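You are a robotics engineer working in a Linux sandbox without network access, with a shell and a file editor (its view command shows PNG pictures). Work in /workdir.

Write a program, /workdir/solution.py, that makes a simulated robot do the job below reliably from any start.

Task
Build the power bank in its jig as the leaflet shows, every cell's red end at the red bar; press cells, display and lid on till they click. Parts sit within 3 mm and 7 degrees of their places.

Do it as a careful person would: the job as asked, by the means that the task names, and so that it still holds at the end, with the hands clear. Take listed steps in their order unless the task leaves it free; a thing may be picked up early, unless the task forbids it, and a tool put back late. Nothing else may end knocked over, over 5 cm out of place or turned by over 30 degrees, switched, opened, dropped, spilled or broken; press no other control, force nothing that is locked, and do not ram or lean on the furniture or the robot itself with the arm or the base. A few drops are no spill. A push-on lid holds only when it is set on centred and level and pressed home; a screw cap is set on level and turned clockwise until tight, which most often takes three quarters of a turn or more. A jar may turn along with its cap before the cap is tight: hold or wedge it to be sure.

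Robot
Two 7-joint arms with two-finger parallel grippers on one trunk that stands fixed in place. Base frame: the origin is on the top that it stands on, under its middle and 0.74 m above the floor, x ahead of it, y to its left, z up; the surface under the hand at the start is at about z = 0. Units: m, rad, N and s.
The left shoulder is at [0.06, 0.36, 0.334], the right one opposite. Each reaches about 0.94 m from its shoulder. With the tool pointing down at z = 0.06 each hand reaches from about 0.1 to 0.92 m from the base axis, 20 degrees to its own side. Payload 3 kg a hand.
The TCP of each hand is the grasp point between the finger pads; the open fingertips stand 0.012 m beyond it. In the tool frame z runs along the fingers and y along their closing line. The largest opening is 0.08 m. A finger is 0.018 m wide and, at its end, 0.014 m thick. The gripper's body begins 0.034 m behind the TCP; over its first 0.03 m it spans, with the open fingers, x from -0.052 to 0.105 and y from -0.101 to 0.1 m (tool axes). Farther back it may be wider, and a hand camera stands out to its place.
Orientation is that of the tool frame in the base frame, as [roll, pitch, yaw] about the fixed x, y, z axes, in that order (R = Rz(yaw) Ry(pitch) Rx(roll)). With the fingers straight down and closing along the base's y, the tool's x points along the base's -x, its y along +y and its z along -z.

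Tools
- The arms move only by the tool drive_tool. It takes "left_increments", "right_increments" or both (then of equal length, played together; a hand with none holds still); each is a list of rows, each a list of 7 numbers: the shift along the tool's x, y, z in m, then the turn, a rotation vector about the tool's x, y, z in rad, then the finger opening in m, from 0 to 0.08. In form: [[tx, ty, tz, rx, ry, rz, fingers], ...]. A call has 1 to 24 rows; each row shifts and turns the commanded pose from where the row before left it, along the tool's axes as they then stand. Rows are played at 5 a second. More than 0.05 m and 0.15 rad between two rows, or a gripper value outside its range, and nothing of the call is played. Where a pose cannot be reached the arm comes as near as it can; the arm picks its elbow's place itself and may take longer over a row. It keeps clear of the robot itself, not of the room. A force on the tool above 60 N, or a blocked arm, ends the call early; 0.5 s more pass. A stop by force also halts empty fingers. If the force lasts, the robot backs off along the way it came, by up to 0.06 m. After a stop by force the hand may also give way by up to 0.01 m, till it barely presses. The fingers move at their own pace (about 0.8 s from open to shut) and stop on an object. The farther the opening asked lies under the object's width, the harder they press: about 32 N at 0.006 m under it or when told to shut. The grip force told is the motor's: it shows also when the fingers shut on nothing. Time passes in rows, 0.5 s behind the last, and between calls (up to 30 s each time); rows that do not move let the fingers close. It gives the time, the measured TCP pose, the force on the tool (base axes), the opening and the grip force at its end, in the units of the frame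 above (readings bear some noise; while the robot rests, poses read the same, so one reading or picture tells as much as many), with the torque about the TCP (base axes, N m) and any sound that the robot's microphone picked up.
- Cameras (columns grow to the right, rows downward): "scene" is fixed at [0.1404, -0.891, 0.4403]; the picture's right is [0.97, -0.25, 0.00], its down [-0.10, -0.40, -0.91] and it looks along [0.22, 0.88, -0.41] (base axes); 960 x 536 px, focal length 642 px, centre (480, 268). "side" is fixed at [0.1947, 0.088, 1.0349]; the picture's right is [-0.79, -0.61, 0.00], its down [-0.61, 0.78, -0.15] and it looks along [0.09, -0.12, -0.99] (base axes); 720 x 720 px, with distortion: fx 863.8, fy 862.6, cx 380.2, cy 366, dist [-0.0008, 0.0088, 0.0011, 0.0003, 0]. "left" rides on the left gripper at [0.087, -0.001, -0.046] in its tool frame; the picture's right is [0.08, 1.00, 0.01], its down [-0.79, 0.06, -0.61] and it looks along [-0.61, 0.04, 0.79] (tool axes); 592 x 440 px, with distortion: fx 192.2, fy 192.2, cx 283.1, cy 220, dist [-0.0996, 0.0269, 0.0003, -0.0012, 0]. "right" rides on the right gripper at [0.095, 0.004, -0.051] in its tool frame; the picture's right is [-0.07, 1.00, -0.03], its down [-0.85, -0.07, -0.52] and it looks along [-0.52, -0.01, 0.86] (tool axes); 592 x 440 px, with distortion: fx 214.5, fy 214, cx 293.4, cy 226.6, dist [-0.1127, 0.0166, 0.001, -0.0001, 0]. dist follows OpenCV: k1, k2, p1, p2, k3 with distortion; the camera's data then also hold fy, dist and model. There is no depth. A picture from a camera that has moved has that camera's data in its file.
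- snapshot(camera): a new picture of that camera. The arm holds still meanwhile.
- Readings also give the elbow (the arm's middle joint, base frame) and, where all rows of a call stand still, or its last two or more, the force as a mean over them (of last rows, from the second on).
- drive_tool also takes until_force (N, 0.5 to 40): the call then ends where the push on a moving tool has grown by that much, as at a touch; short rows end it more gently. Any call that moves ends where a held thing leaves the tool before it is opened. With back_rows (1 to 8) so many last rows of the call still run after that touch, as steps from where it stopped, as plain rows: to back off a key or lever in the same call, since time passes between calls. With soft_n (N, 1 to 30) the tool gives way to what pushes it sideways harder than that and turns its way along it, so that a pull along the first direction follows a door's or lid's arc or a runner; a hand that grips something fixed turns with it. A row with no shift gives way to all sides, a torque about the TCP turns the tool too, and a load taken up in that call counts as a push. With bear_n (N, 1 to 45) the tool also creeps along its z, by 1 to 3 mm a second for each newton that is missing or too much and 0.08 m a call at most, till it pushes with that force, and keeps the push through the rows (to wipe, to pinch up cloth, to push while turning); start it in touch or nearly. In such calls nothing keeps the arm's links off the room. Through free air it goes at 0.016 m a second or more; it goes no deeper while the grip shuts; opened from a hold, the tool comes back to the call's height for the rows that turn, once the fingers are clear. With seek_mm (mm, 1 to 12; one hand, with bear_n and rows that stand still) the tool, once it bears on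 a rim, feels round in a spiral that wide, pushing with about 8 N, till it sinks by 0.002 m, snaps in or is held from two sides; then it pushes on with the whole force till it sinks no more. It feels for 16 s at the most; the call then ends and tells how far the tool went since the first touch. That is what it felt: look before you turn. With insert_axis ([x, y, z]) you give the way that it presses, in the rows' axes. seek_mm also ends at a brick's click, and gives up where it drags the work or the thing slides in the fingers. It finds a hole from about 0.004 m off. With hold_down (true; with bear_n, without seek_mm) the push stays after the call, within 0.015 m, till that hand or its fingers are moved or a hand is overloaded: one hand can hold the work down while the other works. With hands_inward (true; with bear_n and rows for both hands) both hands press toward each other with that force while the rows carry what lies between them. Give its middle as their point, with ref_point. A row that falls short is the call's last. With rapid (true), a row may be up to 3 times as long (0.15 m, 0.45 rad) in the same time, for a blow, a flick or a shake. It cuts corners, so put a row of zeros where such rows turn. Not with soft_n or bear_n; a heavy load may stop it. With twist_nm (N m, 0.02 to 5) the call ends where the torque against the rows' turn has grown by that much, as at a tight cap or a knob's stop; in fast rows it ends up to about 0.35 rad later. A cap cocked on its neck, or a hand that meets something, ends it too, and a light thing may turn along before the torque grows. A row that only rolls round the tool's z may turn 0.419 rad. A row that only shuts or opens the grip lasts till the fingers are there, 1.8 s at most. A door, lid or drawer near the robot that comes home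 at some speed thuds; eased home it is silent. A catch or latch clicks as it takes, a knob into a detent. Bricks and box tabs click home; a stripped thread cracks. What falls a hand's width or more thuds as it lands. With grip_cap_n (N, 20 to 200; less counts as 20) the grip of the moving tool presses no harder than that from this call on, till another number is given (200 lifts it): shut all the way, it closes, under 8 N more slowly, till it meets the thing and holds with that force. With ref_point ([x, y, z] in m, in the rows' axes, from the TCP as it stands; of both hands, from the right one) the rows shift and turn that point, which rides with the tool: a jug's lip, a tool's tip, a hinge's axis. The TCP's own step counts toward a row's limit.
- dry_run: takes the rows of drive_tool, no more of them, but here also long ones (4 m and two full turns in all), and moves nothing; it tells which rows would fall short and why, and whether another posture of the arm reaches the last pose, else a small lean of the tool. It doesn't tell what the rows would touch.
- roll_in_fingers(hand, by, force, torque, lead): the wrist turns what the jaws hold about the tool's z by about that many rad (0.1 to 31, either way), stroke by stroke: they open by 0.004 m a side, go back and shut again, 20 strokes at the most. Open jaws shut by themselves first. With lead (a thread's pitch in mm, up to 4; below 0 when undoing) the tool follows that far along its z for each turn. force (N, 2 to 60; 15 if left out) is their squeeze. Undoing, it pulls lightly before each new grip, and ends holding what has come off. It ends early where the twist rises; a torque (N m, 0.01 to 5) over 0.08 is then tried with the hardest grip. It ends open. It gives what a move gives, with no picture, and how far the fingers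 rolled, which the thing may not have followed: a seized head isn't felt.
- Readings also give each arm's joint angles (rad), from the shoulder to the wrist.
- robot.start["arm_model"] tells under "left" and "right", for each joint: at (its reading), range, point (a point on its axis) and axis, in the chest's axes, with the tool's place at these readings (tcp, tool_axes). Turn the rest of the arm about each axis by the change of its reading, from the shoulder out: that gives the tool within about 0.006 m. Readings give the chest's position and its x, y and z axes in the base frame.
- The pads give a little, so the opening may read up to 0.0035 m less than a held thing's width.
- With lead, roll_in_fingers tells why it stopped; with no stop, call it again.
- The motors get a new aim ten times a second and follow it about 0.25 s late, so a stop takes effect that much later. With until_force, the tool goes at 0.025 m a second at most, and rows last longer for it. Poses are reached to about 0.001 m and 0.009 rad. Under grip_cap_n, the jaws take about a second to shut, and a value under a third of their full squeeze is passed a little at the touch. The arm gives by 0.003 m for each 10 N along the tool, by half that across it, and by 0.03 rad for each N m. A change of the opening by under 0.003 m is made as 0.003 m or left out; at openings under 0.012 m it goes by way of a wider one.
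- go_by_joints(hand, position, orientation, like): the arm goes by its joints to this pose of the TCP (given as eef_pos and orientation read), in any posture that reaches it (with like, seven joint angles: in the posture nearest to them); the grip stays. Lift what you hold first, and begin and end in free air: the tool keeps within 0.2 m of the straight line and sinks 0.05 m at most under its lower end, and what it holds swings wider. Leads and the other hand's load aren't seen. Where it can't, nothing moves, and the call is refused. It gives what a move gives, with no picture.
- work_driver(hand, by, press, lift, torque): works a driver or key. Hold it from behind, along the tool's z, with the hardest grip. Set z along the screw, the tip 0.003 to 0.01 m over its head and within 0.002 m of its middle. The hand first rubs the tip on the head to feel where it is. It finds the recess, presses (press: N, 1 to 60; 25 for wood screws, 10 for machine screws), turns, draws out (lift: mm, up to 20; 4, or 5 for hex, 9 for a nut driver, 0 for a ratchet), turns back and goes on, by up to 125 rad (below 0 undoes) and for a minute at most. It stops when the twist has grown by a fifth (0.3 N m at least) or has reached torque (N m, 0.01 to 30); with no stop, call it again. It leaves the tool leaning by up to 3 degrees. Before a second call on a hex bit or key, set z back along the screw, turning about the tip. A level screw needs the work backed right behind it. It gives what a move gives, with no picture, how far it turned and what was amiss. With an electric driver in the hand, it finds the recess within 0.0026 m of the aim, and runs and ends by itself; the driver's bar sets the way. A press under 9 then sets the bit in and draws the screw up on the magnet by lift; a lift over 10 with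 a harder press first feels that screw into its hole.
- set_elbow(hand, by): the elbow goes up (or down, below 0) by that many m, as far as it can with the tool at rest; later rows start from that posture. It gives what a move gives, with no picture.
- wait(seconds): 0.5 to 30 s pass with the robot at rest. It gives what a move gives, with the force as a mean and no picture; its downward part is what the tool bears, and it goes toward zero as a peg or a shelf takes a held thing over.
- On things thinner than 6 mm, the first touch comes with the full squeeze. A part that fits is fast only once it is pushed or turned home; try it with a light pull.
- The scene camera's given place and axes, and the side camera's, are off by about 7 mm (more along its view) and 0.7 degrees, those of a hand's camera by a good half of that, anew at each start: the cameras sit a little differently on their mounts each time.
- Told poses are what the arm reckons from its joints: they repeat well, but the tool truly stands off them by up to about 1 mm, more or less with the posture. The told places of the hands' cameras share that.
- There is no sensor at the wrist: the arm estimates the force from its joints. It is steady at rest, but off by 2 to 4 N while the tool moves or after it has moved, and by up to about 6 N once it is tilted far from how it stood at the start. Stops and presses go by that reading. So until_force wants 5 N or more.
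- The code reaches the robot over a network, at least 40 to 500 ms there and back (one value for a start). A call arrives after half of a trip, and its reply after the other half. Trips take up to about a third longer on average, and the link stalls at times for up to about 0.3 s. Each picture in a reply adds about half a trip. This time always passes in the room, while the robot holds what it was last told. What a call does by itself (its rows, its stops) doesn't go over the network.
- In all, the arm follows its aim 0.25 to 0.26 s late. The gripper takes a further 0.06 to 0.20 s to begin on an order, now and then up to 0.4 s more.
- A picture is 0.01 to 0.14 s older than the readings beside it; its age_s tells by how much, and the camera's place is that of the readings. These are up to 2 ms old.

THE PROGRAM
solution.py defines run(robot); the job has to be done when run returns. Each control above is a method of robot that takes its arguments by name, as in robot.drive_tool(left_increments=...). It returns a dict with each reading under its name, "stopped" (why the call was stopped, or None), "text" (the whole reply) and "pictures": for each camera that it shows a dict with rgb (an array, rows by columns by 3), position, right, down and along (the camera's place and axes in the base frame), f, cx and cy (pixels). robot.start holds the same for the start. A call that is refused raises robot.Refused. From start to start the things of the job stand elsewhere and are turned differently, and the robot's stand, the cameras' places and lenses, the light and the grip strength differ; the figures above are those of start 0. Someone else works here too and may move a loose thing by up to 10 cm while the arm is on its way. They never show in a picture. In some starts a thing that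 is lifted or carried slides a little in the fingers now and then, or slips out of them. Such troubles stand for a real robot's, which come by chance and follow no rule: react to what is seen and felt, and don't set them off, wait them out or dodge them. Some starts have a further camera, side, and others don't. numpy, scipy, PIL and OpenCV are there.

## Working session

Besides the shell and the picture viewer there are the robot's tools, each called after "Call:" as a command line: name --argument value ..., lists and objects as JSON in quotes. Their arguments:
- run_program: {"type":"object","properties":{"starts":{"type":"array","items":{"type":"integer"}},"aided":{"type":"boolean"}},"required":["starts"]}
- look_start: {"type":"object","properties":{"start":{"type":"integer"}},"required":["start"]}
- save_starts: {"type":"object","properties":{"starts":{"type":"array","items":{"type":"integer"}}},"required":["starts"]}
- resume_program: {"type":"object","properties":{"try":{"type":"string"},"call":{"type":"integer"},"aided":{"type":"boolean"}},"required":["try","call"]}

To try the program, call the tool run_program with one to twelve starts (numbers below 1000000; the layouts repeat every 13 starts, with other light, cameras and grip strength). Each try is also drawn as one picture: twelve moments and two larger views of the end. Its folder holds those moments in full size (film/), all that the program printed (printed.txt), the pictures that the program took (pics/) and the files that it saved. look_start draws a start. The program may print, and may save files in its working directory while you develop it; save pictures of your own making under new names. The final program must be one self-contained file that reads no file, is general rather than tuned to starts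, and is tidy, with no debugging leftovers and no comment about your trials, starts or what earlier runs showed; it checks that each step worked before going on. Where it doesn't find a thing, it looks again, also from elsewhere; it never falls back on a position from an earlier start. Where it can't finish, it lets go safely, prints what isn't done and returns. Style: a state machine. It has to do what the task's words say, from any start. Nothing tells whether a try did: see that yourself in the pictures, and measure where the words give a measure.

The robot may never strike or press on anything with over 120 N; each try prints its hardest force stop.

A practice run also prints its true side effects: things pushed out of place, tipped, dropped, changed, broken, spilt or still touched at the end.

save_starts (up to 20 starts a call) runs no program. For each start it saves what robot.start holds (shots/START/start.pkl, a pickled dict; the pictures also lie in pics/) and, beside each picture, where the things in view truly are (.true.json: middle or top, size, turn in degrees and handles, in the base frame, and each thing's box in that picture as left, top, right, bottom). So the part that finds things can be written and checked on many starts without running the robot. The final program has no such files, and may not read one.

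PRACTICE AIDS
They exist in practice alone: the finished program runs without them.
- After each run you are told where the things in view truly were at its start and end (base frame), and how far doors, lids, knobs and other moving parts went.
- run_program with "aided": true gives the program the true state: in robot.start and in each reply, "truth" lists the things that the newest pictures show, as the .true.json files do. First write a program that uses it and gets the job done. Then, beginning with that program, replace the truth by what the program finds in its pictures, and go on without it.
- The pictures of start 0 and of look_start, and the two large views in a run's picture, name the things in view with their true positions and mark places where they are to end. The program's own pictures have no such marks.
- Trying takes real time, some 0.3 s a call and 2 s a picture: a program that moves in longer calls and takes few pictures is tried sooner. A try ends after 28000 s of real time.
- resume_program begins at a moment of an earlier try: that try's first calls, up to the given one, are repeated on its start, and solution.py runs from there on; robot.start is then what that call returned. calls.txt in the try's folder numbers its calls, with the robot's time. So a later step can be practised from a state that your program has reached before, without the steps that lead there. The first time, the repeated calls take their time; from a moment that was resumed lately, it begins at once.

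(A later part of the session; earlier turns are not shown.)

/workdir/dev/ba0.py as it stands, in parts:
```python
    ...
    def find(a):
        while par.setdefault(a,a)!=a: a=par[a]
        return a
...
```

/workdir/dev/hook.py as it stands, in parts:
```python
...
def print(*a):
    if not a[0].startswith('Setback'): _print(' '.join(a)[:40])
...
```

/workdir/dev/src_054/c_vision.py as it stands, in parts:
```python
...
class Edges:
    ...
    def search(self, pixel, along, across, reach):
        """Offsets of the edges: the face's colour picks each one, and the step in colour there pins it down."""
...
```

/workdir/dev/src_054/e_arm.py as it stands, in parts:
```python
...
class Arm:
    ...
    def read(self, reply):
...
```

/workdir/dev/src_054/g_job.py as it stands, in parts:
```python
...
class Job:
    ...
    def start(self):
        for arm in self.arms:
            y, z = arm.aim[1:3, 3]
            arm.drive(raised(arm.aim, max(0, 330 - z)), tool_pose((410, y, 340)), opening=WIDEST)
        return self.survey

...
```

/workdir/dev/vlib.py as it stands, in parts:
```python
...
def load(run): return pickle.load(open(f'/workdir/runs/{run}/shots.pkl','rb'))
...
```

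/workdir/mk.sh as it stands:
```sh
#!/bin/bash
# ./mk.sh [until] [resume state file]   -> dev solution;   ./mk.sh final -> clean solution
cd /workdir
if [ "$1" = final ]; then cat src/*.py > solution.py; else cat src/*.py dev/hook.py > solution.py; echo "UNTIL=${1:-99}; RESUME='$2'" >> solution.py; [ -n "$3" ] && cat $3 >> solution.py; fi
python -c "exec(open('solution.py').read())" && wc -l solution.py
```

View /workdir/runs/054_start176/film.png

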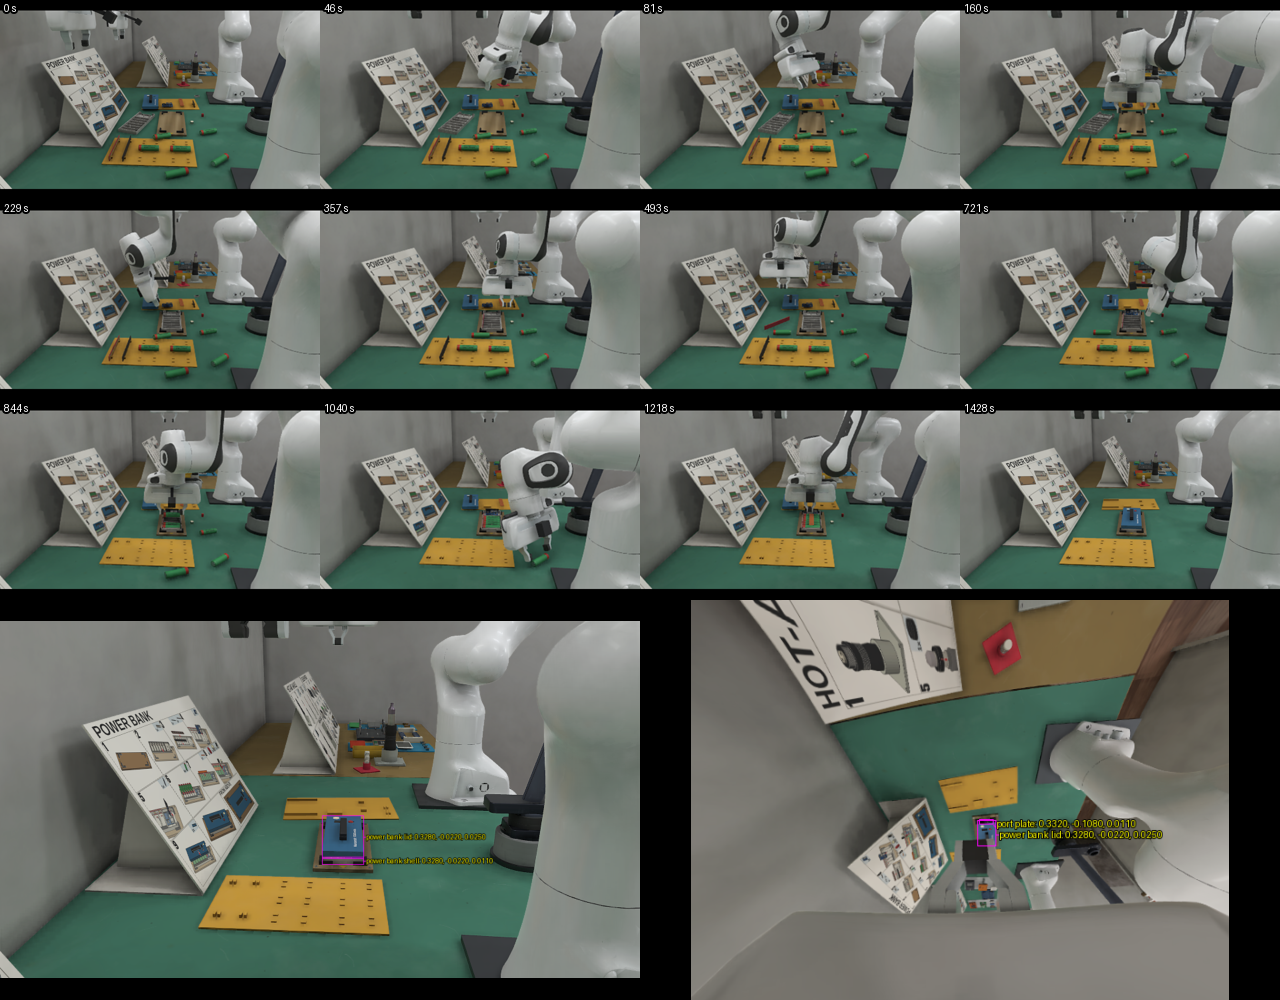

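```bash
cd /workdir && sed -n 2136,2230p solution.py; cat dev/hook.py; ./mk.sh
```

```text
            arm.feel(raised(arm.aim, -min(room - 1, 5)), stride=1, until_force=3 * TOUCH)
        arm.drive(raised(arm.aim, 6), raised(arm.aim, 22), stride=6)

    @property
    def clicked(self):
        return any(arm.clicked for arm in self.arms)

    def bear_down(self):
        """Pushes ever harder, without drifting sideways, till a step after the click or up to the firmest push."""
        arm, start = self.arm, self.arm.pose
        give = Z + unit((start[:3, 3] - arm.shoulder) * (1, 1, 0)) / 4     # the way in which the arm yields
        for _ in range(20):
            clicked, step = self.clicked, np.clip((FIRMEST - arm.force[2]) / 6, 1.2, 2.5)
            stopped = arm.feel(pose(difference(start, arm.pose)[:3] * (0.5, 0.5, 0) - step * give) @ arm.aim, stride=1.3)
            skids = np.linalg.norm(difference(start, arm.pose)[:2]) > 3
            if stopped or skids or arm.force[2] > (10 if clicked else FIRMEST):
                return

    def take_over(self, move, hand):
        """Closes the fingers on the part that another hand holds out. Returns the part's pose in their axes."""
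        arm, part = move.arm, Thing(self.part.kind, self.part.pose, self.part.scale)
        planned, views = part.pose, []
        self.go(backed(move.pick, STAND_OFF), arm, opening=opening_for(move.grip, part.scale), rest=2)
        for back in (45, 12, 8):
            views.append(arm.look())
            fit(part, views, stiffness((1.2, 1.2, 1.2), (0.015, 0.015, 0.015)), planned, [hand], (3, 2, 1.5))
            pick = nudged(move.pick, difference(part.pose @ inverse(planned) @ move.pick, move.pick) * (1, 1, 1, 0, 0, 0))
            arm.drive(backed(pick, back), stride=12, rest=2)
            arm.aim = arm.pose
        arm.feel(pick, stride=2, until_force=TOUCH + 2)
        arm.drive(opening=0, rest=2)
        if not arm.grips(part.scale * move.grip.width):
            raise Setback(f"the other hand didn't close on the {part.kind}")
        return squared(nearest_same(part.kind, inverse(arm.look().tool) @ part.pose, move.hold), move.grip, part.scale)

    def choose_aside(self):
        """Picks a free place for the part in hand, to lie as it did. Tells whether there is one."""
        move, self.move = self.move, self.move._replace(place=self.move.pick) if self.part.fallen else self.move
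        for self.aside in itertools.islice(self.bench.free_places(self.part.at(self.move.place @ self.hold)), 8):
            room = self.bench.clearance(carry(self.seated_tool, hand_points(self.width + 2 * LET_GO)), self.part)
            if room > 0.5 and self.way(self.arm, raised(self.seated_tool, 20)):
                return True
        self.aside, self.move = None, move
        return False

    def lose(self, why="isn't where it was"):
        """Strikes off the part in hand, so that it is looked for afresh."""
        self.bench.loose = [thing for thing in self.bench.loose if thing is not self.part]
        self.bench.doubted.append(self.part.at(self.part.pose))
        self.lost = self.part
        return Setback(f"the {self.part.kind} {why}")

    # The states

    def start(self):
        for arm in self.arms:
            y, z = arm.aim[1:3, 3]
            arm.drive(raised(arm.aim, max(0, 330 - z)), tool_pose((410, y, 340)), opening=WIDEST)
        return self.survey

    def survey(self):
        bench, views, rigs = self.bench, [], [arm.rig for arm in self.arms]
        for arm in self.arms:
            views += self.overview(arm)
            for yaw, pitch in ORBIT:
                arm.drive(arm.eye_at(310 * X, yaw * arm.side, pitch, 240), rest=1)
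                views.append(arm.look())
            balance_colours(arm.rig, views)
        calibrate_by_landmarks(views, rigs)
        bench.plan = Plan(views, bench.level + 10)
        bench.find_fixtures(bench.plan)
        bench.loose = []
        bench.find_jig(bench.plan)
        if not bench.jig:
            raise Setback("the jig isn't in sight")
        calibrate_by_edges([bench.jig], views, rigs)
        bench.measure()
        bench.find_parts(bench.plan)
        for arm in self.arms[::-1]:
            self.use(arm)
            for quarters, along in CLOSE_UP:
                tool = tool_pose(bench.jig.place((along, 0, 62)), heading(bench.jig.pose[:3, 1]) - arm.side * quarters * np.pi / 2)
                views.append(self.look_from(carry(tool, arm.rig.camera[:3, 3]), arm.coordinates(tool)[6], 0))
        calibrate_by_edges([thing for thing in bench.parts if thing.kind in ("jig", "shell", "lid", "board")], views, rigs)
        bench.measure()
        for thing in bench.parts:
            thing.pose = levelled(thing)
        return self.next_step

    def next_step(self):
        bench, self.aside, self.felt_home = self.bench, None, False
        self.effort += 1
        if not self.steps or self.effort > PATIENCE:
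            return self.give_up if self.steps else self.finish
        wanted = [thing for thing in bench.loose if thing.kind == self.step.kind]


# ======================================================================= DEV ONLY
import time, pickle, os, copy, traceback, faulthandler, resource
np.set_printoptions(precision=2, suppress=True, linewidth=220)
_LOG=None; _T0=time.time()
_print=print
def log(*a): _print(*a,file=_LOG,flush=True)
def print(*a):
    if not a[0].startswith('Setback'): _print(' '.join(a)[:40])
def show(T): return np.r_[T[:3,3],Rotation.from_matrix(T[:3,:3]).as_euler('xyz',degrees=True)]
def dshow(a,b):
    d=difference(inverse(b)@a,np.eye(4)); return np.r_[d[:3],np.degrees(d[3:])]
DROPS={}; _RNG=None
def _sabotage(k):
    j=_JOB
    if _STATE!='bring' or j.aside is not None or j.pecks or j.hold is None or not DROPS.get(j.part.kind) or len(next(v for x,v in k.items() if x.endswith('increments')))<5: return False
    DROPS[j.part.kind]-=1; return True
def SETUP(job): pass
class Proxy:
    def __init__(s,r): s.r=r; s.start=r.start; s.Refused=r.Refused; s.n=0; s.truth=None; s.t={}
    def __getattr__(s,name):
        def call(**k):
            if name=='drive_tool' and _sabotage(k):
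                key=next(x for x in k if x.endswith('increments')); rows=k[key]; i=_RNG.integers(1,len(rows)); rows=[list(x) for x in rows[:i+3]]
                for x in rows[i:]: x[6]=min(.08,_JOB.width/1000+.012)
                s.r.drive_tool(**{key:rows}); r=dict(s.r.drive_tool(**{key:[[0]*7]*3})); s.n+=2; r['stopped']='SABOTAGE: the held thing left the tool'
                log(f'    [{s.n}] sabotage left the tool at',np.round(1000*np.array(r[key.replace('increments','eef_pos')]))); return r
            t=time.time(); s.n+=1; r=getattr(s.r,name)(**k); s.t[name]=s.t.get(name,0)+time.time()-t
            if r.get('truth'): s.truth=r['truth']
            if name=='drive_tool':
                extra=[l for l in r['text'].split('\n') if not l.startswith(('left_','right_','chest','clock','left joints','right joints'))]
                extra=[l for l in extra if 'as much as was asked' not in l and not l.startswith('stops so far')]
                if extra: log(f'    [{s.n}]',' / '.join(extra)[:400])
            if name=='go_by_joints' and s.t.get('gj')!=s.n-1: log(f'    [{s.n}] unwind from',np.array(k['like']))
            if name=='go_by_joints': s.t['gj']=s.n
            if name=='dry_run':
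                bad=[f'{k}: {v}' for k,v in r.items() if 'fall short' in k]
                if bad and s.t.setdefault('bad',0)<60: s.t['bad']+=1; log(f'    [{s.n}] dry',bad[0][:200])
            return r
        return call
def _wrap(cls,name,after):
    f=getattr(cls,name)
    def g(self,*a,**k): return after(f,self,*a,**k)
    g.__name__=name; setattr(cls,name,g)
def _thing(t): return (t.kind,t.pose.copy(),t.scale)
def _unthing(kind,at,scale): return Thing(kind,at,scale,None if at[2,2]>.85 else FALLEN_SHAPES.get(kind))
def _stray(f,b,last,views,within):
    t0=time.process_time(); t=f(b,last,views,within); tr=_JOB.robot.truth or []
    c=[(np.round(1000*np.array(x['centre'])),x['tilt']) for x in tr if KIND.get(x['name'])==last.kind and all(u.kind!=last.kind or np.linalg.norm(u.middle-1000*np.array(x['centre']))>8 for u in b.parts)]
    log(f'    stray {last.kind} [{views[0].n}] within {within}:',t and t.middle,t and f'tilt {np.degrees(np.arccos(t.pose[2,2].clip(-1,1))):.0f} share {agreement(t,nearest_views(views,t.middle),b.parts)[0]:.2f}','TRUE',*[f'{a} {b}' for a,b in c],f'{time.process_time()-t0:.0f}s'); return t
def _take(f,j,move,hand):
    log('    take',move.arm.name,f'grip {move.grip.width:.0f} at {move.grip.at[0]:.0f} cost {move.cost:.1f}',move.arm.coordinates(move.pick)); h=f(j,move,hand); log('    taken',dshow(h,move.hold),f'gap {move.arm.gap:.1f}',move.arm.force); return h
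def _look(f,arm):
    r=arm.robot.snapshot(camera=arm.name); p=r['pictures'][arm.name]; v=arm.view(p); v.n=arm.robot.n; j=_JOB; _LAST[:]=_LAST[-3:]+[v]
    q={k:x for k,x in p.items() if k!='rgb'}; q['png']=cv2.imencode('.png',p['rgb'])[1]
    pickle.dump(dict(pic=q,hand=arm.name,q=arm.joints,gap=arm.gap,n=v.n,state=_STATE,kind=j.part.kind if j.part else None,step=len(STEPS)-len(j.steps),hold=j.hold,truth=r.get('truth'),
        rig=(arm.rig.error,arm.rig.camera,arm.rig.balance),things=[_thing(t) for t in j.bench.parts],part=j.part and _thing(j.part)),_VIEWS); _VIEWS.flush()
    if j.hold is not None and r.get('truth'):
        t=j.part.at(v.tool@j.hold); c=[x for x in r['truth'] if KIND.get(x['name'])==t.kind]
        if c:
            x=min(c,key=lambda x:np.linalg.norm(1000*np.array(x['centre'])-t.middle)); d=1000*np.array(x['centre'])-t.middle
            if np.abs(d).max()>1.6 or (x['tilt']>1 and t.kind!='cell'): log(f'    [{v.n}] TRUTH off',d@v.tool[:3,:3],'tilt',x['tilt'])
    return v
KIND={'power bank shell':'shell','red contact bar':'red bar','black contact bar':'black bar','power bank board':'board','port plate':'port plate','cell strap':'strap','lamp reflector':'reflector','power button':'button','round cell':'cell','charge display':'display','power bank lid':'lid'}
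_wrap(Arm,'look',_look); _wrap(Bench,'find_stray',_stray); _wrap(Job,'take_over',_take)
def _feel(f,arm,*stops,**k):
    r=f(arm,*stops,**k)
    if 'until_force' in k or 'bear_n' in k or (_STATE=='press' and k.get('stride',9)<2):
        log(f'    [{arm.robot.n}] {"seek" if "bear_n" in k else "feel"}',difference(arm.pose,raised(_JOB.seated_tool,_JOB.move.drop) if _STATE=='insert' else stops[-1])[:3],f'z {arm.pose[2,3]:.2f} F',arm.force,f'gap {arm.gap:.2f}')
    return r
_wrap(Arm,'feel',_feel)
def _home(f,arm,T,*a,**k):
    n=arm.robot.n; f(arm,T,*a,**k); log('    home',arm.robot.n-n,difference(arm.pose,T)*(1,1,1,1e3,1e3,1e3))
_wrap(Arm,'home_in',_home)
def _sight(f,j,part,views,*a,**k):
    p=part.pose; r=f(j,part,views,*a,**k); log('    sight',[v.n for v in views],dshow(part.pose,p),np.array([agreement(part,[v],j.bench.parts)[0] for v in views]),f'foot {part.corners()[:,2].min()-j.bench.level:.2f}'); return r
_wrap(Job,'sight',_sight)
_sides=sides_mistaken
def sides_mistaken(part,views,others):
    ways = [part.at(part.pose), part.turned(np.pi * Z)]
    for way in ways: fit(way, views, stiffness((2, 2, 2), (1e-4, 1e-4, 0.1)), others=others, reaches=(2, 1.5, 1.5))
    log('    sides',_STATE,part.kind,np.array([x for w in ways for x in (agreement(w,views,others)[0],likeness(w,views,others))])); return _sides(part,views,others)
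def _refit(f,j,views,*a,**k):
    B=[t for t in j.bench.built if t.kind in('shell','board')]; P=[t.pose for t in B]; r=f(j,views,*a,**k)
    if B: log('    base',[v.n for v in views],*[x for t,p in zip(B,P) for x in (dshow(t.pose,p)[[0,1,5]],round(agreement(t,views,j.bench.parts)[0],2))])
_wrap(Job,'refit_assembly',_refit)
def _inseat(f,j,part):
    r=f(j,part)
    if _STATE=='check': log('    verdict',r,np.array(j.off_seat(part)),'felt',j.felt_home,f'share {agreement(part,_LAST[-2:],j.bench.parts)[0]:.2f}')
    return r
_wrap(Job,'in_seat',_inseat); _LAST=[]
def _save(job):
    b=job.bench
    pickle.dump(dict(level=b.level,scale=b.scale,jig=_thing(b.jig),fixtures=[_thing(t) for t in b.fixtures],loose=[_thing(t) for t in b.loose],built=[_thing(t) for t in b.built],left=len(job.steps),arm=job.arms.index(job.arm),
        arms=[({k:v for k,v in vars(a).items() if k not in('robot','rig')},vars(a.rig)) for a in job.arms],n=job.robot.n,low=b.plan.low,top=b.plan.maps[TOP].astype(np.float16)),open(f'state{job.robot.n}.pkl','wb'))
def _load(robot,path):
    d=pickle.load(open(path,'rb')); arms=iter(d['arms']); init=Arm.__init__
    def fake(a,robot,name):
        av,rv=next(arms); vars(a).update(av); a.robot=robot; a.rig=Rig(None,None); vars(a.rig).update(rv)
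    Arm.__init__=fake; job=Job(robot); Arm.__init__=init; b=job.bench
    b.level,b.scale,b.jig=d['level'],d['scale'],Thing(*d['jig'])
    for k in('fixtures','loose','built'): setattr(b,k,[_unthing(*t) for t in d[k]])
    b.plan=Plan.__new__(Plan); vars(b.plan).update(maps={TOP:d['top'].astype(np.float32)},low=d.get('low',np.array(PLAN_LOW)),size=d['top'].shape,level=b.level+10,views=[])
    job.steps=STEPS[len(STEPS)-d['left']:]; job.arm=job.arms[d['arm']]; robot.n=d['n']
    return job
def run(robot):
    global _LOG,_VIEWS,_JOB,_STATE,_RNG
    _RNG=np.random.default_rng(int(sum(p['rgb'].sum() for p in robot.start.get('pictures',{}).values())))
    _LOG=open('log.txt','w'); _VIEWS=open('views.pkl','wb'); robot=Proxy(robot); faulthandler.enable(_LOG)
    job=_JOB=Job(robot) if not RESUME else _load(robot,RESUME)
    pickle.dump({a.name:(a.rig.model,a.rig.chest) for a in job.arms},open('rigs.pkl','wb'))
    def state(f,j):
        global _STATE
        _STATE=f.__name__
        if _STATE=='next_step' and j.bench.jig:
            _save(j); log(f'== step {len(STEPS)-len(j.steps)} {j.steps[0].kind if j.steps else ""} call {robot.n} t {time.time()-_T0:.0f} cpu {time.process_time():.0f} mb {resource.getrusage(0).ru_maxrss//1024}')
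            if len(STEPS)-len(j.steps)>=UNTIL: return None
        h=j.hold
        try: r=f(j)
        except (Setback,robot.Refused) as e: log(f'  !! {_STATE} [{robot.n}]',e); raise
        except Exception: log(f'  !! {_STATE} [{robot.n}] the code EXCEPTION',traceback.format_exc()); _print('EXCEPTION'); raise
        if _STATE=='survey':
            log(f'  scale {j.bench.scale:.4f} level {j.bench.level:.2f}','missing',[k for k in KIT if j.bench.missing(k)],[(t.kind,t.pose[:2,3].round()) for t in j.bench.fixtures[3:]],show(j.bench.jig.pose))
        elif _STATE=='approach' and j.move: log('  approach',j.arm.name,f'grip {j.move.grip.width:.0f} at {j.move.grip.at[0]:.0f} cost {j.move.cost:.1f} drop {j.move.drop:.1f}',j.move.pick[:3,3].round(),j.arm.coordinates(j.move.pick)[[3,4,6]],j.arm.coordinates(j.move.place)[[3,4,6]])
        elif _STATE=='grasp' and j.hold is not None: log('  grasp',f'gap-width {j.arm.gap-j.part.scale*j.move.grip.width:.2f} hold',show(DOWN@j.hold))
        elif h is not None and j.hold is not None and h is not j.hold: log(' ',_STATE,'hold change',difference(j.hold,h)*(1,1,1,57.3,57.3,57.3))
        elif _STATE not in('next_step','insert','press','check','start'): log(' ',_STATE,'->',r and r.__name__)
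        return r
    names=[n for n in list(vars(Job))]; names=names[names.index('start'):]
    for n in names:
        if not n.startswith('_'): _wrap(Job,n,state)
    if RESUME: job.start=job.next_step
    SETUP(job)
    try: job.run()
    except Exception: log(traceback.format_exc()); raise
    finally: log('END left',len(job.steps),'calls',robot.n,f't {time.time()-_T0:.0f}',{k:round(v) for k,v in robot.t.items()})
2648 solution.py
```

```bash
cd /workdir && cat src/e_arm.py | sed -n 60,330p
```

```text
    def grips(self, width):
        return max(0.3, width - 4) < self.gap < width + 1

    @property
    def twisted(self):
        elbow_axis = self.rig.chain(self.joints)[0][3]
        return np.abs(self.joints[[0, 2, 4]]).max() > 1.6 or abs(elbow_axis[2]) > 0.45

    def tool_at(self, joints):
        return self.rig.chain(joints)[2] @ inverse(self.rig.chain(self.joints)[2]) @ self.told

    def back_to_plain(self, step):
        """Postures, at most a step apart, that lead from this one to the plain one."""
        return np.linspace(self.joints, PLAIN_POSTURE, int(np.abs(self.joints - PLAIN_POSTURE).max() / step) + 3)

    def take_postures(self, postures):
        """Goes through the postures. Tells whether the robot took them all."""
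        for joints in postures:
            tool = self.tool_at(joints)
            try:
                self.read(self.robot.go_by_joints(hand=self.name, position=(tool[:3, 3] / 1000).tolist(), like=joints.tolist(),
                                                  orientation=Rotation.from_matrix(tool[:3, :3]).as_euler("xyz").tolist()))
            except self.robot.Refused:
                return False
            self.aim = self.told
            if self.stopped:
                raise Setback(f"the {self.name} arm was stopped: {self.stopped}")
        return True

    def view(self, picture):
        """The camera's place is told more finely than the tool's, so the offset between the two is averaged."""
        view = View(picture, self.rig, self.joints, self.gap)
        self.looks += 1
        self.rig.camera = nudged(self.rig.camera, difference(inverse(self.told) @ view.told, self.rig.camera) / self.looks)
        return view

    def look(self):
        return self.view(self.robot.snapshot(camera=self.name)["pictures"][self.name])

    def eye_at(self, place, yaw, pitch, distance=0):
        """The tool pose from which the camera faces a place at this distance."""
        camera = tool_pose((0, 0, 0), yaw, pitch) @ self.rig.camera
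        return tool_pose(place - carry(camera, distance * Z), yaw, pitch)

    def sees(self, tool, place):
        """Whether the camera has a place well inside its picture and above the fingers."""
        right, down, along = carry(inverse(tool @ self.rig.camera), place)
        return abs(right) < along and -0.8 * along < down < 0.25 * along

    def easy_yaw(self, at):
        """The yaw at which the wrist is in the middle of its range."""
        return heading(at - self.shoulder) - self.side * WRIST_MIDDLE

    def coordinates(self, tool):
        """A tool pose as place, lean and the yaw to which the wrist has to be wound."""
        lean = turn_between(-Z, tool[:3, 2])
        easy = self.easy_yaw(tool[:3, 3])
        return np.r_[tool[:3, 3], lean, easy + wrapped(heading(-(pose(turn=-lean) @ tool)[:3, 0]) - easy)]

    def span(self, tool):
        """How far the wrist is from the shoulder with the elbow at the top."""
        x, y, z = (backed(tool, WRIST_BACK)[:3, 3] - self.shoulder) @ tool[:3, :3]
        return np.hypot(np.hypot(x, y) - WRIST_ASIDE, z)

    def cramp(self, tools):
        """How much too near the wrist comes to the shoulder at these poses, so that the elbow has to swing aside."""
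        return max(0, *(ROOMY - self.span(tool) for tool in tools))

    def cramped(self, tool):
        """Whether that is so at a pose or on the way out of it."""
        return self.cramp([tool, backed(tool, max(0, 70 - tool[2, 3]))]) > 0

    def strain(self, tool):
        """How awkward a pose is for the arm; over 1 it is out of the question."""
        wound = abs(self.coordinates(tool)[6] - self.easy_yaw(tool[:3, 3])) / (WRIST_RANGE - 0.25)
        return max(wound, abs(self.span(tool) - 445) / 260, (50 - self.side * tool[1, 3]) / 320) ** 3

    def between(self, start, stops, stride, turn=0.14):
        """Poses that lead from start through the stops, at most stride and turn apart."""
        poses = []
        for a, b in itertools.pairwise(map(self.coordinates, [start, *stops])):
            way = b - a
            count = max(np.linalg.norm(way[:3]) / stride, (np.linalg.norm(way[3:6]) + abs(way[6])) / turn)
            for at in np.linspace(a, b, int(np.ceil(count - 1e-6)) + 1)[1:]:
                poses.append(pose(at[:3], at[3:6]) @ tool_pose((0, 0, 0), at[6]))
        return poses

    def rows(self, poses):
        """The rows that lead through the poses, rounded as the robot rounds them, and where they end."""
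        rows, aim = [], self.aim
        for target in poses:
            row = np.r_[difference(inverse(aim) @ target, np.eye(4)), self.opening]
            rows.append((row / (1000, 1000, 1000, 1, 1, 1, 1000)).round(4).tolist())
            aim = aim @ pose(1000 * np.array(rows[-1][:3]), rows[-1][3:6])
        return {f"{self.name}_increments": rows}, aim

    def reaches(self, *stops):
        poses = self.between(self.aim, stops, 900, 2.0) or [self.aim]
        return not any("fall short" in key for key in self.robot.dry_run(**self.rows(poses[:24])[0]))

    def feel(self, *stops, stride=45, opening=None, rest=0, **options):
        """Drives through the stops and rests for so many rows. Returns why it was stopped, if it was."""
        if opening is not None:
            self.opening = float(np.clip(opening, 0, WIDEST))
        poses = self.between(self.aim, stops, stride)
        poses += [stops[-1] if stops else self.aim] * max(rest, not poses)
        for first in range(0, len(poses), 24):
            rows, self.aim = self.rows(poses[first:first + 24])
            self.read(self.robot.drive_tool(**rows, **options))
            if "on the row's line" in self.text:
                way = unit(poses[-1][:3, 3] - poses[0][:3, 3])
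                self.aim = pose(way * dot(way, difference(self.pose, self.aim)[:3])) @ self.aim
            elif self.stopped:
                self.aim = self.pose
            if self.stopped:
                break
        return self.stopped

    def drive(self, *stops, **options):
        if self.feel(*stops, **options):
            raise Setback(f"the {self.name} arm was stopped: {self.stopped}")

    def travel(self, *stops, **options):
        """Drives through free air; slowly and by feel where the hand has met something before."""
        if any(np.linalg.norm(stop[:3, 3] - bump) < WARY for stop in stops for bump in self.bumps):
            options["until_force"] = 2 * TOUCH
        try:
            self.drive(*stops, **options)
        finally:
            if self.bumped:
                self.bumps.append(self.pose[:3, 3])

    def home_in(self, target, points, tolerance, tries=4):
        """Comes down on a pose till these points of the tool are within tolerance of their places, seen from above.

        The arm leaves out tiny steps, so each try starts with a hop.
        """
        for _ in range(tries):
            self.drive(nudged(target, np.array([0, 0, 5, 0, 0, 0.025])), raised(target, 2.5), target, rest=1)
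            off = np.linalg.norm((carry(self.pose, points) - carry(target, points))[:, :2], axis=1).max()
            self.aim = nudged(self.aim, difference(self.pose, target) * (1 if off > 0.8 else 0.5))
            if off < tolerance:
                return
        if off > 2:
            raise Setback(f"the {self.name} arm doesn't get to its place")
```

Call:
run_program --starts '[176]'

```text
start 176: the program ran to its end; ended at 1197 s after 862 calls; force stops 1, the hardest at 60 N; side effects: none; picture: runs/055_start176/film.png
truly, at the start (base frame, m): power bank shell middle [0.458, -0.008, 0.003], turned -104.0 degrees; red contact bar middle [0.491, 0.195, 0.004], turned -87.0 degrees; black contact bar middle [0.453, 0.194, 0.004], turned -87.0 degrees; power bank board middle [0.357, -0.197, 0.007], turned -84.0 degrees; port plate middle [0.236, -0.223, 0.006], turned 6.0 degrees; cell strap middle [0.294, -0.247, 0.004], turned -84.0 degrees; lamp reflector middle [0.249, -0.028, -0.003], turned 29.0 degrees; power button middle [0.203, -0.103, -0.001], turned 59.0 degrees; round cell middle [0.299, 0.299, 0.001], turned 114.0 degrees; round cell middle [0.386, 0.191, 0.005], turned -87.0 degrees; round cell middle [0.353, 0.11, 0.004], turned -54.0 degrees; round cell middle [0.181, 0.229, 0.001], turned 135.0 degrees; round cell middle [0.291, 0.187, 0.005], turned -87.0 degrees; round cell middle [0.195, 0.055, 0.001], turned -66.0 degrees; charge display middle [0.212, -0.371, -0.003], turned 118.0 degrees; power bank lid middle [0.439, -0.231, 0.016], turned -84.0 degrees
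truly, at the end (base frame, m): power bank shell middle [0.328, -0.022, 0.011], turned -88.0 degrees; red contact bar middle [0.359, 0.001, 0.01], turned -88.0 degrees; black contact bar middle [0.295, -0.001, 0.01], turned -88.0 degrees; power bank board middle [0.33, -0.086, 0.013], turned -87.0 degrees; port plate middle [0.332, -0.107, 0.011], turned -88.0 degrees; cell strap middle [0.327, 0.001, 0.02], turned -87.0 degrees; lamp reflector middle [0.346, -0.095, 0.014], turned -48.0 degrees; power button middle [0.315, -0.076, 0.019], turned 156.0 degrees; round cell middle [0.328, -0.031, 0.01], turned -89.0 degrees; round cell middle [0.324, 0.054, 0.01], turned -88.0 degrees; round cell middle [0.326, 0.012, 0.01], turned -88.0 degrees; round cell middle [0.329, -0.052, 0.01], turned -87.0 degrees; round cell middle [0.325, 0.033, 0.01], turned -88.0 degrees; round cell middle [0.327, -0.009, 0.01], turned -88.0 degrees; charge display middle [0.337, -0.075, 0.015], turned -88.0 degrees; power bank lid middle [0.328, -0.022, 0.025], turned -88.0 degrees
```

```bash
cd /workdir && cp dev/final_054.py solution.py; L=runs/055_start176/log.txt; grep -n -i -E "60 N|force on|overload|above|!!" $L | head; n=$(grep -n -i -E "force on|60 N" $L | head -1 | cut -d: -f1); sed -n "$((n-16)),$((n+8))p" $L | cut -c1-260; grep -E "^== step" $L
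```

```text
19:  !! approach [182] the red bar isn't where it was
269:    [702] stopped in row 2 (right hand): the force on the tool passed its limit at 60 N (the readings are from after the stop); the commanded pose is now the measured one
    sight [667, 671] [ 0.28  0.41 -0.45 -0.   -0.    0.43] [0.97 0.97] foot 0.00
    sight [667, 671, 675] [-0.01  0.08  0.   -0.   -0.   -0.06] [0.97 0.97 0.97] foot 0.00
    home 2 [ 0.41 -0.16  0.41 -2.68  2.57  0.39]
  approach right grip 26 at 0 cost 12.5 drop 1.6 [ 213. -373.   12.] [ 0.55  0.29 -1.08] [-0.62 -0.03  1.62]
    [678] feel [-0.35  0.57 -0.21] z 11.90 F [ 1.3 -1.9  0. ] gap 27.90
  grasp gap-width -1.33 hold [ 10.35   0.   -17.22   0.   -35.41   0.  ]
  bring hold change [ 0.31  0.    0.   -0.   -0.    0.06]
    home 3 [ 0.26 -0.15  0.43 -2.83  3.53  3.64]
    [690] feel [0.76 0.25 0.8 ] z 31.86 F [2.6 0.  1.1] gap 23.20
    [696] feel [1.14 0.26 6.7 ] z 32.84 F [ 1.6 -0.7  1.1] gap 0.00
    [697] feel [0.51 0.03 2.5 ] z 32.84 F [2.4 0.1 5.2] gap 0.00
    [698] feel [0.84 0.61 4.7 ] z 32.54 F [ 3.5 -1.7 14.5] gap 0.00
    [699] feel [1.53 1.05 7.2 ] z 32.54 F [ 2.9 -0.4 20.4] gap 0.00
    [700] feel [1.81 1.4  8.9 ] z 31.74 F [ 4.   1.7 26.9] gap 0.00
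    [701] heard: snap
    [701] feel [ 2.04  1.52 10.2 ] z 30.54 F [ 3.2  0.5 31.6] gap 0.00
    [702] stopped in row 2 (right hand): the force on the tool passed its limit at 60 N (the readings are from after the stop); the commanded pose is now the measured one
    [702] feel [ 2.25  2.17 13.6 ] z 31.54 F [ 0.7 -0.9  3.6] gap 0.20
    [704] unwind from [ 1.65  0.28 -0.74  2.64  0.84  0.46 -1.33]
    base [715, 718] [ 0.09  0.09 -0.19] 0.95 [ 0.6  -0.01 -0.2 ] 0.68
    verdict True [0.19 0.42] felt True share 0.75
  review -> next_step
== step 13 reflector call 718 t 880 cpu 79 mb 276
    sight [723, 727] [-0.59  0.28  0.42 -0.   -0.   -0.02] [0.96 0.71] foot 0.19
    sight [723, 727, 730] [ 0.01 -0.03 -0.19  0.   -0.   -0.  ] [0.96 0.71 0.96] foot -0.00
== step 0 shell call 118 t 132 cpu 25 mb 276
== step 1 red bar call 166 t 177 cpu 26 mb 276
== step 1 red bar call 184 t 189 cpu 26 mb 276
== step 1 red bar call 208 t 239 cpu 52 mb 276
== step 2 black bar call 238 t 273 cpu 53 mb 276
== step 3 board call 269 t 305 cpu 53 mb 276
== step 4 port plate call 300 t 331 cpu 54 mb 276
== step 5 cell call 332 t 365 cpu 55 mb 276
== step 6 cell call 371 t 416 cpu 59 mb 276
== step 7 cell call 410 t 461 cpu 62 mb 276
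== step 8 cell call 448 t 506 cpu 65 mb 276
== step 9 cell call 488 t 557 cpu 69 mb 276
== step 10 cell call 528 t 622 cpu 72 mb 276
== step 11 strap call 630 t 740 cpu 78 mb 276
== step 12 display call 661 t 781 cpu 78 mb 276
== step 13 reflector call 718 t 880 cpu 79 mb 276
== step 14 button call 752 t 920 cpu 80 mb 276
== step 15 lid call 807 t 972 cpu 82 mb 276
== step 16  call 859 t 1039 cpu 83 mb 276
```

```bash
cd /workdir && sed -n 676,706p runs/055_start176/calls.txt | tr '\n' ';'; echo; python - <<'E'
import pickle,numpy as np,glob,re
np.set_printoptions(precision=2,suppress=True)
f=open('runs/055_start176/views.pkl','rb')
while True:
    try: v=pickle.load(f)
    except EOFError: break
    if 660<v['n']<720: print(v['n'],v['state'],v['hand'],np.array(v['q']))
rows=[]
for L in sorted(glob.glob('runs/0[3-5]*/log.txt')):
    T=open(L).read().split('\n'); kind=''
    for i,l in enumerate(T):
        if l.startswith('== step'): kind=l.split()[3]
        if 'passed its limit' in l: print(L,kind,l[:110],'|',T[i-1][:90])
        if 'heard: snap' in l and i+2<len(T):
            m=[re.search(r'z ([\d.]+) F \[\s*(\S+)\s+(\S+)\s+([-\d.]+)\s*\] gap (\S+)',x) for x in T[i+1:i+3]]
            if all(m) and float(m[0][4])>10: rows.append((kind,float(m[0][4]),float(m[1][4]),float(m[0][1])-float(m[1][1])))
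for k in set(r[0] for r in rows):
    a=np.array([r[1:] for r in rows if r[0]==k]); print(k,len(a),'at click',np.percentile(a[:,0],[5,50,95,100]),'after',np.percentile(a[:,1],[5,50,95,100]),'rise',np.percentile(a[:,1]-a[:,0],[5,50,95,100]),'sunk',np.percentile(a[:,2],[5,50,95,100]))
E
```

```text
676 926.9 s drive_tool;677 928.4 s drive_tool;678 929.8 s drive_tool;679 931.2 s drive_tool;680 931.4 s snapshot;681 933.2 s drive_tool;682 933.5 s dry_run;683 939.3 s drive_tool;684 945.0 s drive_tool;685 947.2 s drive_tool;686 947.5 s snapshot;687 949.2 s drive_tool;688 950.9 s drive_tool;689 952.5 s drive_tool;690 954.1 s drive_tool;691 955.5 s drive_tool;692 957.1 s drive_tool;693 958.3 s drive_tool;694 958.6 s dry_run;695 961.3 s drive_tool;696 963.9 s drive_tool;697 965.1 s drive_tool;698 966.3 s drive_tool;699 967.5 s drive_tool;700 968.6 s drive_tool;701 969.8 s drive_tool;702 971.5 s drive_tool;703 973.2 s drive_tool;704 974.7 s go_by_joints;705 975.8 s go_by_joints;706 977.2 s go_by_joints;
661 check left [ 0.68  0.63  0.3   1.93 -0.46  1.01 -0.24]
667 approach right [ 0.22  0.04 -0.41  2.96  0.69  0.52  0.23]
671 approach right [ 0.59  0.01 -0.04  2.98  0.03  0.55  0.  ]
675 approach right [ 0.26  0.23 -0.49  3.    1.01  0.67 -0.2 ]
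680 grasp right [ 0.26  0.28 -0.45  2.99  1.1   0.66 -0.24]
686 bring right [ 2.14  0.91 -1.07  2.35  0.54  0.97 -1.03]
715 check right [0.43 0.41 0.17 2.31 0.07 0.82 0.25]
718 check right [0.59 0.53 0.26 2.1  0.09 0.87 0.47]
runs/031_start120/log.txt display     [684] stopped in row 2 (right hand): the force on the tool passed its limit at 71 N (the readings are from |     [683] feel [ 3.63  3.12 13.9 ] z 34.85 F [ 1.7  1.4 37.8] gap 0.00
runs/031_start120/log.txt display     [704] stopped in row 1 (right hand): the force on the tool passed its limit at 67 N (the readings are from |     [703] feel [ 3.12  2.97 15.8 ] z 35.04 F [ 2.2  5.4 34.1] gap 0.00
runs/033_start145/log.txt display     [814] heard: snap / stopped in row 3 (right hand): the force on the tool passed its limit at 60 N (the rea |     [813] feel [ 1.98  2.52 11.3 ] z 36.54 F [-0.2 -1.  30.8] gap 0.00
runs/055_start176/log.txt display     [702] stopped in row 2 (right hand): the force on the tool passed its limit at 60 N (the readings are from |     [701] feel [ 2.04  1.52 10.2 ] z 30.54 F [ 3.2  0.5 31.6] gap 0.00
cell 71 at click [10.25 13.7  22.1  33.1 ] after [15.7  20.3  29.05 39.4 ] rise [ 2.15  6.3   9.5  11.5 ] sunk [0.  0.1 1.1 1.7]
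lid 36 at click [14.15 25.   39.58 45.5 ] after [21.62 30.65 44.15 49.5 ] rise [ 2.1   5.7   9.77 18.7 ] sunk [0.  0.  0.1 0.1]
display 31 at click [10.5  16.7  43.45 45.8 ] after [15.2 22.9 43.  46.6] rise [-6.65  5.5   9.8  15.4 ] sunk [0.   0.1  0.25 0.4 ]
```

```bash
cd /workdir; python - <<'E'
import pickle,numpy as np,glob,re,os
np.set_printoptions(precision=2,suppress=True)
for L in sorted(glob.glob('runs/0[3-5]*/log.txt')):
    T=open(L).read()
    for m in re.finditer(r'== step \d+ (display|lid|cell) .*?(?=== step|\Z)',T,re.S):
        s=m[0]
        if 'snap' not in s and 'limit' not in s: continue
        i=max(s.find('snap'),0); tw=re.search(r'unwind from (\[.*?\])',s[i:]); j=s.find('base [',i)
        F=[float(x) for x in re.findall(r'F \[\s*\S+\s+\S+\s+([-\d.]+)\s*\]',s)]
        if (tw and i+tw.start()<j) or 'limit' in s or max(F)>38: print(L[5:-8],m[1],'max',max(F),'LIMIT' if 'limit' in s else '',tw[1] if tw and i+tw.start()<j else 'plain')
E
```

```text
030_start99 lid max 43.0  plain
031_start111 cell max 12.5  [ 1.67  0.42 -0.67  2.39  0.75  0.58 -1.  ]
031_start111 display max 27.7  [ 1.66  0.28 -0.75  2.64  0.84  0.46 -1.33]
031_start111 lid max 41.7  plain
031_start112 cell max 16.8  [-0.51  0.38  1.    2.71 -1.05  0.59  0.11]
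031_start118 cell max 20.5  [ 0.3   0.6   0.73  2.14 -0.79  0.75  0.19]
031_start118 lid max 47.6  plain
031_start119 display max 26.3  [ 1.46  0.27 -0.52  2.49  0.55  0.49 -0.99]
031_start119 lid max 40.7  plain
031_start120 display max 45.3 LIMIT plain
031_start121 cell max 15.7  [ 1.64  0.31 -0.6   2.51  0.67  0.48 -1.  ]
031_start121 lid max 39.9  plain
032_start123 cell max 20.7  [ 1.61  0.18 -0.62  2.72  0.7   0.37 -1.  ]
032_start124 cell max 11.8  [-0.99 -0.66  2.02  2.41  0.96  0.65 -1.18]
032_start124 cell max 13.9  [ 1.71  0.44 -0.71  2.38  0.78  0.61 -1.02]
032_start124 display max 41.9  plain
032_start125 cell max 39.4  plain
032_start127 lid max 40.8  plain
032_start128 lid max 39.2  plain
032_start129 display max 46.6  plain
032_start129 lid max 27.0  [-1.04 -0.22  1.97  2.78  0.51  0.36 -1.1 ]
032_start130 cell max 17.2  [ 2.28 -1.39 -1.61  2.58 -1.53  1.35  0.18]
032_start131 display max 45.0  plain
032_start131 lid max 38.9  plain
032_start133 lid max 42.5  plain
033_start140 cell max 21.1  [ 1.47  0.14 -0.42  2.7   0.44  0.36 -0.7 ]
033_start140 lid max 42.5  [ 1.85  0.17 -0.75  2.68  0.53  0.43 -0.76]
033_start142 lid max 26.8  [-1.11 -0.2   2.04  2.79  0.46  0.35 -1.08]
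033_start143 cell max 26.7  [ 2.29 -1.38 -1.61  2.57 -1.51  1.35  0.18]
033_start145 display max 30.8 LIMIT plainTraceback (most recent call last):
  File "<stdin>", line 10, in <module>
ValueError: max() iterable argument is empty
```

```bash
cd /workdir && for r in 031_start120 033_start145; do L=runs/$r/log.txt; n=$(grep -n "passed its limit" $L | head -1 | cut -d: -f1); echo == $r; sed -n "$((n-13)),$((n+4))p" $L | cut -c1-150; done; python - <<'E'
import pickle,numpy as np,os
np.set_printoptions(precision=2,suppress=True)
for r,a,b in (('031_start120',660,712),('033_start145',785,830)):
    if not os.path.exists(f'runs/{r}/views.pkl'): print('no views',r); continue
    f=open(f'runs/{r}/views.pkl','rb')
    while True:
        try: v=pickle.load(f)
        except EOFError: break
        if a<v['n']<b: print(v['n'],v['state'],v['hand'],np.array(v['q']))
E
grep -A22 "== step 12 display" runs/032_start129/log.txt | cut -c1-120 | tail -16; grep -n -A8 "^PRESSES" solution.py
```

```text
== 031_start120
    [664] sabotage left the tool at [346. -82.  49.]
  !! bring [664] the right arm was stopped: SABOTAGE: the held thing left the tool
  recover -> check
    base [669, 672] [-0.09 -0.09  0.  ] 0.59 [-0.23 -0.11 -0.07] 0.72
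    verdict True [ 0.72 -0.11] felt False share 0.63
    [676] feel [-0.16  0.24  7.85] z 36.65 F [-1.7  1.5  1.1] gap 0.00
    [677] feel [0.35 0.35 2.3 ] z 36.45 F [-1.7  2.5  4.8] gap 0.00
    [678] feel [1.18 0.82 4.2 ] z 35.85 F [-3.6 -1.8 21.8] gap 0.00
    [679] feel [1.41 1.55 6.4 ] z 35.55 F [-0.3 -1.5 23. ] gap 0.00
    [680] feel [1.99 2.23 8.7 ] z 35.35 F [-0.5 -0.7 27.5] gap 0.00
    [681] feel [ 2.51  2.71 10.9 ] z 35.05 F [-0.9  1.3 34. ] gap 0.00
    [682] feel [ 3.1   3.09 12.8 ] z 34.95 F [-0.3 -1.9 43.2] gap 0.00
    [683] feel [ 3.63  3.12 13.9 ] z 34.85 F [ 1.7  1.4 37.8] gap 0.00
    [684] stopped in row 2 (right hand): the force on the tool passed its limit at 71 N (the readings are from after the stop); the commanded pose is 
    [684] feel [ 4.15  3.47 16.87] z 36.45 F [-2.1  1.3  8. ] gap 0.20
    base [688, 691] [-0.    0.12  0.79] 0.54 [0.67 1.65 0.52] 0.68
    verdict True [0.93 0.05] felt False share 0.71
    [695] feel [ 0.26 -0.64  7.95] z 36.74 F [-0.7  0.4  0.3] gap 0.00
== 033_start145
    home 1 [ 0.02  0.22  0.02  1.8  -2.36 -2.11]
  approach right grip 26 at 0 cost 0.5 drop 1.6 [ 394. -348.   16.] [ 0.   -0.    1.69] [-0.   -0.    1.52]
    [793] feel [-0.28 -0.09  0.18] z 15.91 F [-0.2  0.6  0.3] gap 29.40
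  grasp gap-width -0.87 hold [ -0.02  -0.   -18.6   -0.    -0.08   0.  ]
  bring hold change [-0.57 -0.   -0.    0.    0.   -0.06]
    home 2 [ 0.01 -0.29  0.13 -2.88 -2.23 -0.38]
    [802] feel [ 0.21  0.01 -0.05] z 34.63 F [-0.1  0.4  3.9] gap 23.70
    [808] feel [0.28 0.59 6.75] z 37.73 F [-0.4 -0.3  0.7] gap 0.00
    [809] feel [0.09 0.05 2.2 ] z 37.43 F [-0.1  2.1  4.9] gap 0.00
    [810] feel [0.81 0.27 4.5 ] z 37.23 F [-0.2  0.  12.5] gap 0.00
    [811] feel [1.21 0.82 6.8 ] z 37.03 F [ 1.4 -1.5 16.6] gap 0.00
    [812] feel [1.51 1.75 9.  ] z 36.74 F [ 0.6 -0.1 20.1] gap 0.00
    [813] feel [ 1.98  2.52 11.3 ] z 36.54 F [-0.2 -1.  30.8] gap 0.00
    [814] heard: snap / stopped in row 3 (right hand): the force on the tool passed its limit at 60 N (the readings are from after the stop); the comm
    [814] feel [ 2.07  3.16 13.9 ] z 36.63 F [-0.6 -1.1  1.6] gap 0.00
    base [818, 821] [-0.45  0.22  0.16] 0.67 [ 0.13  1.09 -0.08] 0.69
    verdict True [0.36 0.41] felt True share 0.98
== FORCED drag reflector True (array([ 408.59, -300.57,    1.67]), array([22.,  0.]))
no views 031_start120
no views 033_start145
  bring hold change [ 0.24 -0.    0.   -0.    0.    0.06]
    home 1 [-0.02  0.14  0.23  0.58  2.49  4.17]
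    [601] feel [-0.32  0.54 -0.  ] z 36.51 F [-1.7 -0.1 -1.3] gap 24.10
    [607] feel [0.24 0.33 6.77] z 39.51 F [-1.4 -1.1  2.3] gap 0.00
    [608] feel [0.21 0.63 2.4 ] z 39.41 F [-0.4 -1.5  7.2] gap 0.00
    [609] feel [0.92 1.33 4.7 ] z 39.21 F [-0.3 -2.5 16.1] gap 0.00
    [610] feel [1.54 1.91 7.  ] z 39.01 F [-1.1 -1.6 22.7] gap 0.00
    [611] feel [2.03 2.4  9.3 ] z 38.81 F [-1.8 -2.3 29. ] gap 0.00
    [612] heard: snap
    [612] feel [ 2.48  2.51 10.6 ] z 37.61 F [-0.7 -1.4 41.1] gap 0.00
    [613] feel [ 2.83  2.45 11.7 ] z 37.51 F [-2.3 -4.6 46.6] gap 0.00
    base [617, 620] [-0.08  0.06 -0.21] 0.6 [ 0.3  -0.31 -0.01] 0.77
    verdict True [0.19 0.07] felt True share 0.98
== step 13 reflector call 620 t 1045 cpu 73 mb 285
    sight [624, 627] [-0.47  0.72  0.12  0.   -0.    2.85] [0.89 0.96] foot -0.00
    sight [624, 627, 630] [ 0.06  0.06  0.   -0.   -0.    0.7 ] [0.89 0.89 0.89] foot -0.00
1691:PRESSES = {"cell": [((0, 0, CELL[0]), 22)], "display": [((0, 0, DISPLAY[2]), 0)],
1692-           "lid": [((0, 0, HANDLE[4]), 0), ((-68, 0, LID[2]), 40), ((68, 0, LID[2]), 52)]}
1693-CELL_REST = 6.0     # how far above its seat a cell lies till it is pressed
1694-LET_GO = 2.0        # how far each finger opens to leave a part
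1695-
1696-# A way to move a part: the tool's poses at both ends, the part's pose in the tool's axes,
1697-# and how far above its seat the fingers have to let go.
1698-Move = namedtuple("Move", "cost arm grip pick place hold drop")
1699-
```

```bash
cd /workdir && python - <<'E'
import numpy as np,glob,re
np.set_printoptions(precision=1,suppress=True,linewidth=200)
rows=[]
for L in sorted(glob.glob('runs/0[2-5]*/log.txt')):
    T=open(L).read().split('\n'); kind=''
    for i,l in enumerate(T):
        if l.startswith('== step'): kind=l.split()[3]
        if 'heard: snap' in l and i+2<len(T):
            m=[re.search(r'z ([\d.]+) F \[\s*(\S+)\s+(\S+)\s+([-\d.]+)\s*\] gap (\S+)',x) for x in T[i+1:i+3]]
            if all(m) and float(m[0][4])>20: rows.append((kind,float(m[0][4]),float(m[0][1])-float(m[1][1])))
for k in ('cell','display','lid'):
    a=np.array(sorted(r[1:] for r in rows if r[0]==k)); print(k,len(a)); print(a[:,0]); print(a[:,1])
E
```

```text
cell 26
[20.2 20.2 20.2 20.2 20.2 20.3 20.3 20.4 20.5 20.7 20.9 21.  21.1 21.2 21.4 21.4 21.5 22.3 22.6 22.7 23.1 24.4 24.5 26.5 29.6 33.1]
[0.  0.  0.  0.7 1.1 0.1 0.4 0.  0.1 0.2 0.  0.1 0.3 0.1 0.1 0.4 0.1 0.1 0.1 0.1 0.1 0.9 1.3 0.5 0.1 0.3]
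display 30
[20.9 21.7 22.  22.  24.1 24.7 26.1 26.3 27.5 27.6 28.3 29.3 29.4 29.9 31.5 32.3 33.7 35.6 36.6 37.4 38.4 40.6 40.8 41.  41.1 41.9 43.1 44.3 45.  45.8]
[-0.1  0.2  0.1  0.2  0.   0.1  0.1  0.3  0.1  0.1  0.2  0.1  0.1  0.7  0.1  0.1  0.   0.1  0.1  0.   0.1  0.  -0.1  0.   0.1 -0.4 -0.1  0.   0.   0. ]
lid 46
[20.4 20.9 21.  21.2 21.9 22.3 22.3 22.8 22.9 23.2 23.7 24.1 24.4 24.4 25.  25.  25.  25.2 25.6 28.9 29.9 30.5 31.2 31.3 31.6 33.6 34.5 34.7 34.8 35.1 35.3 36.  36.7 37.2 37.3 37.4 37.5 37.7 38.4
 38.6 39.1 39.3 39.4 39.4 40.1 45.5]
[0.  0.  0.1 0.1 0.1 0.  0.1 0.1 0.1 0.1 0.  0.  0.  0.1 0.  0.1 0.1 0.  0.  0.1 0.1 0.  0.1 0.  0.1 0.1 0.  0.  0.1 0.  0.1 0.  0.  0.  0.  0.  0.  0.1 0.  0.1 0.  0.1 0.  0.  0.  0. ]
```

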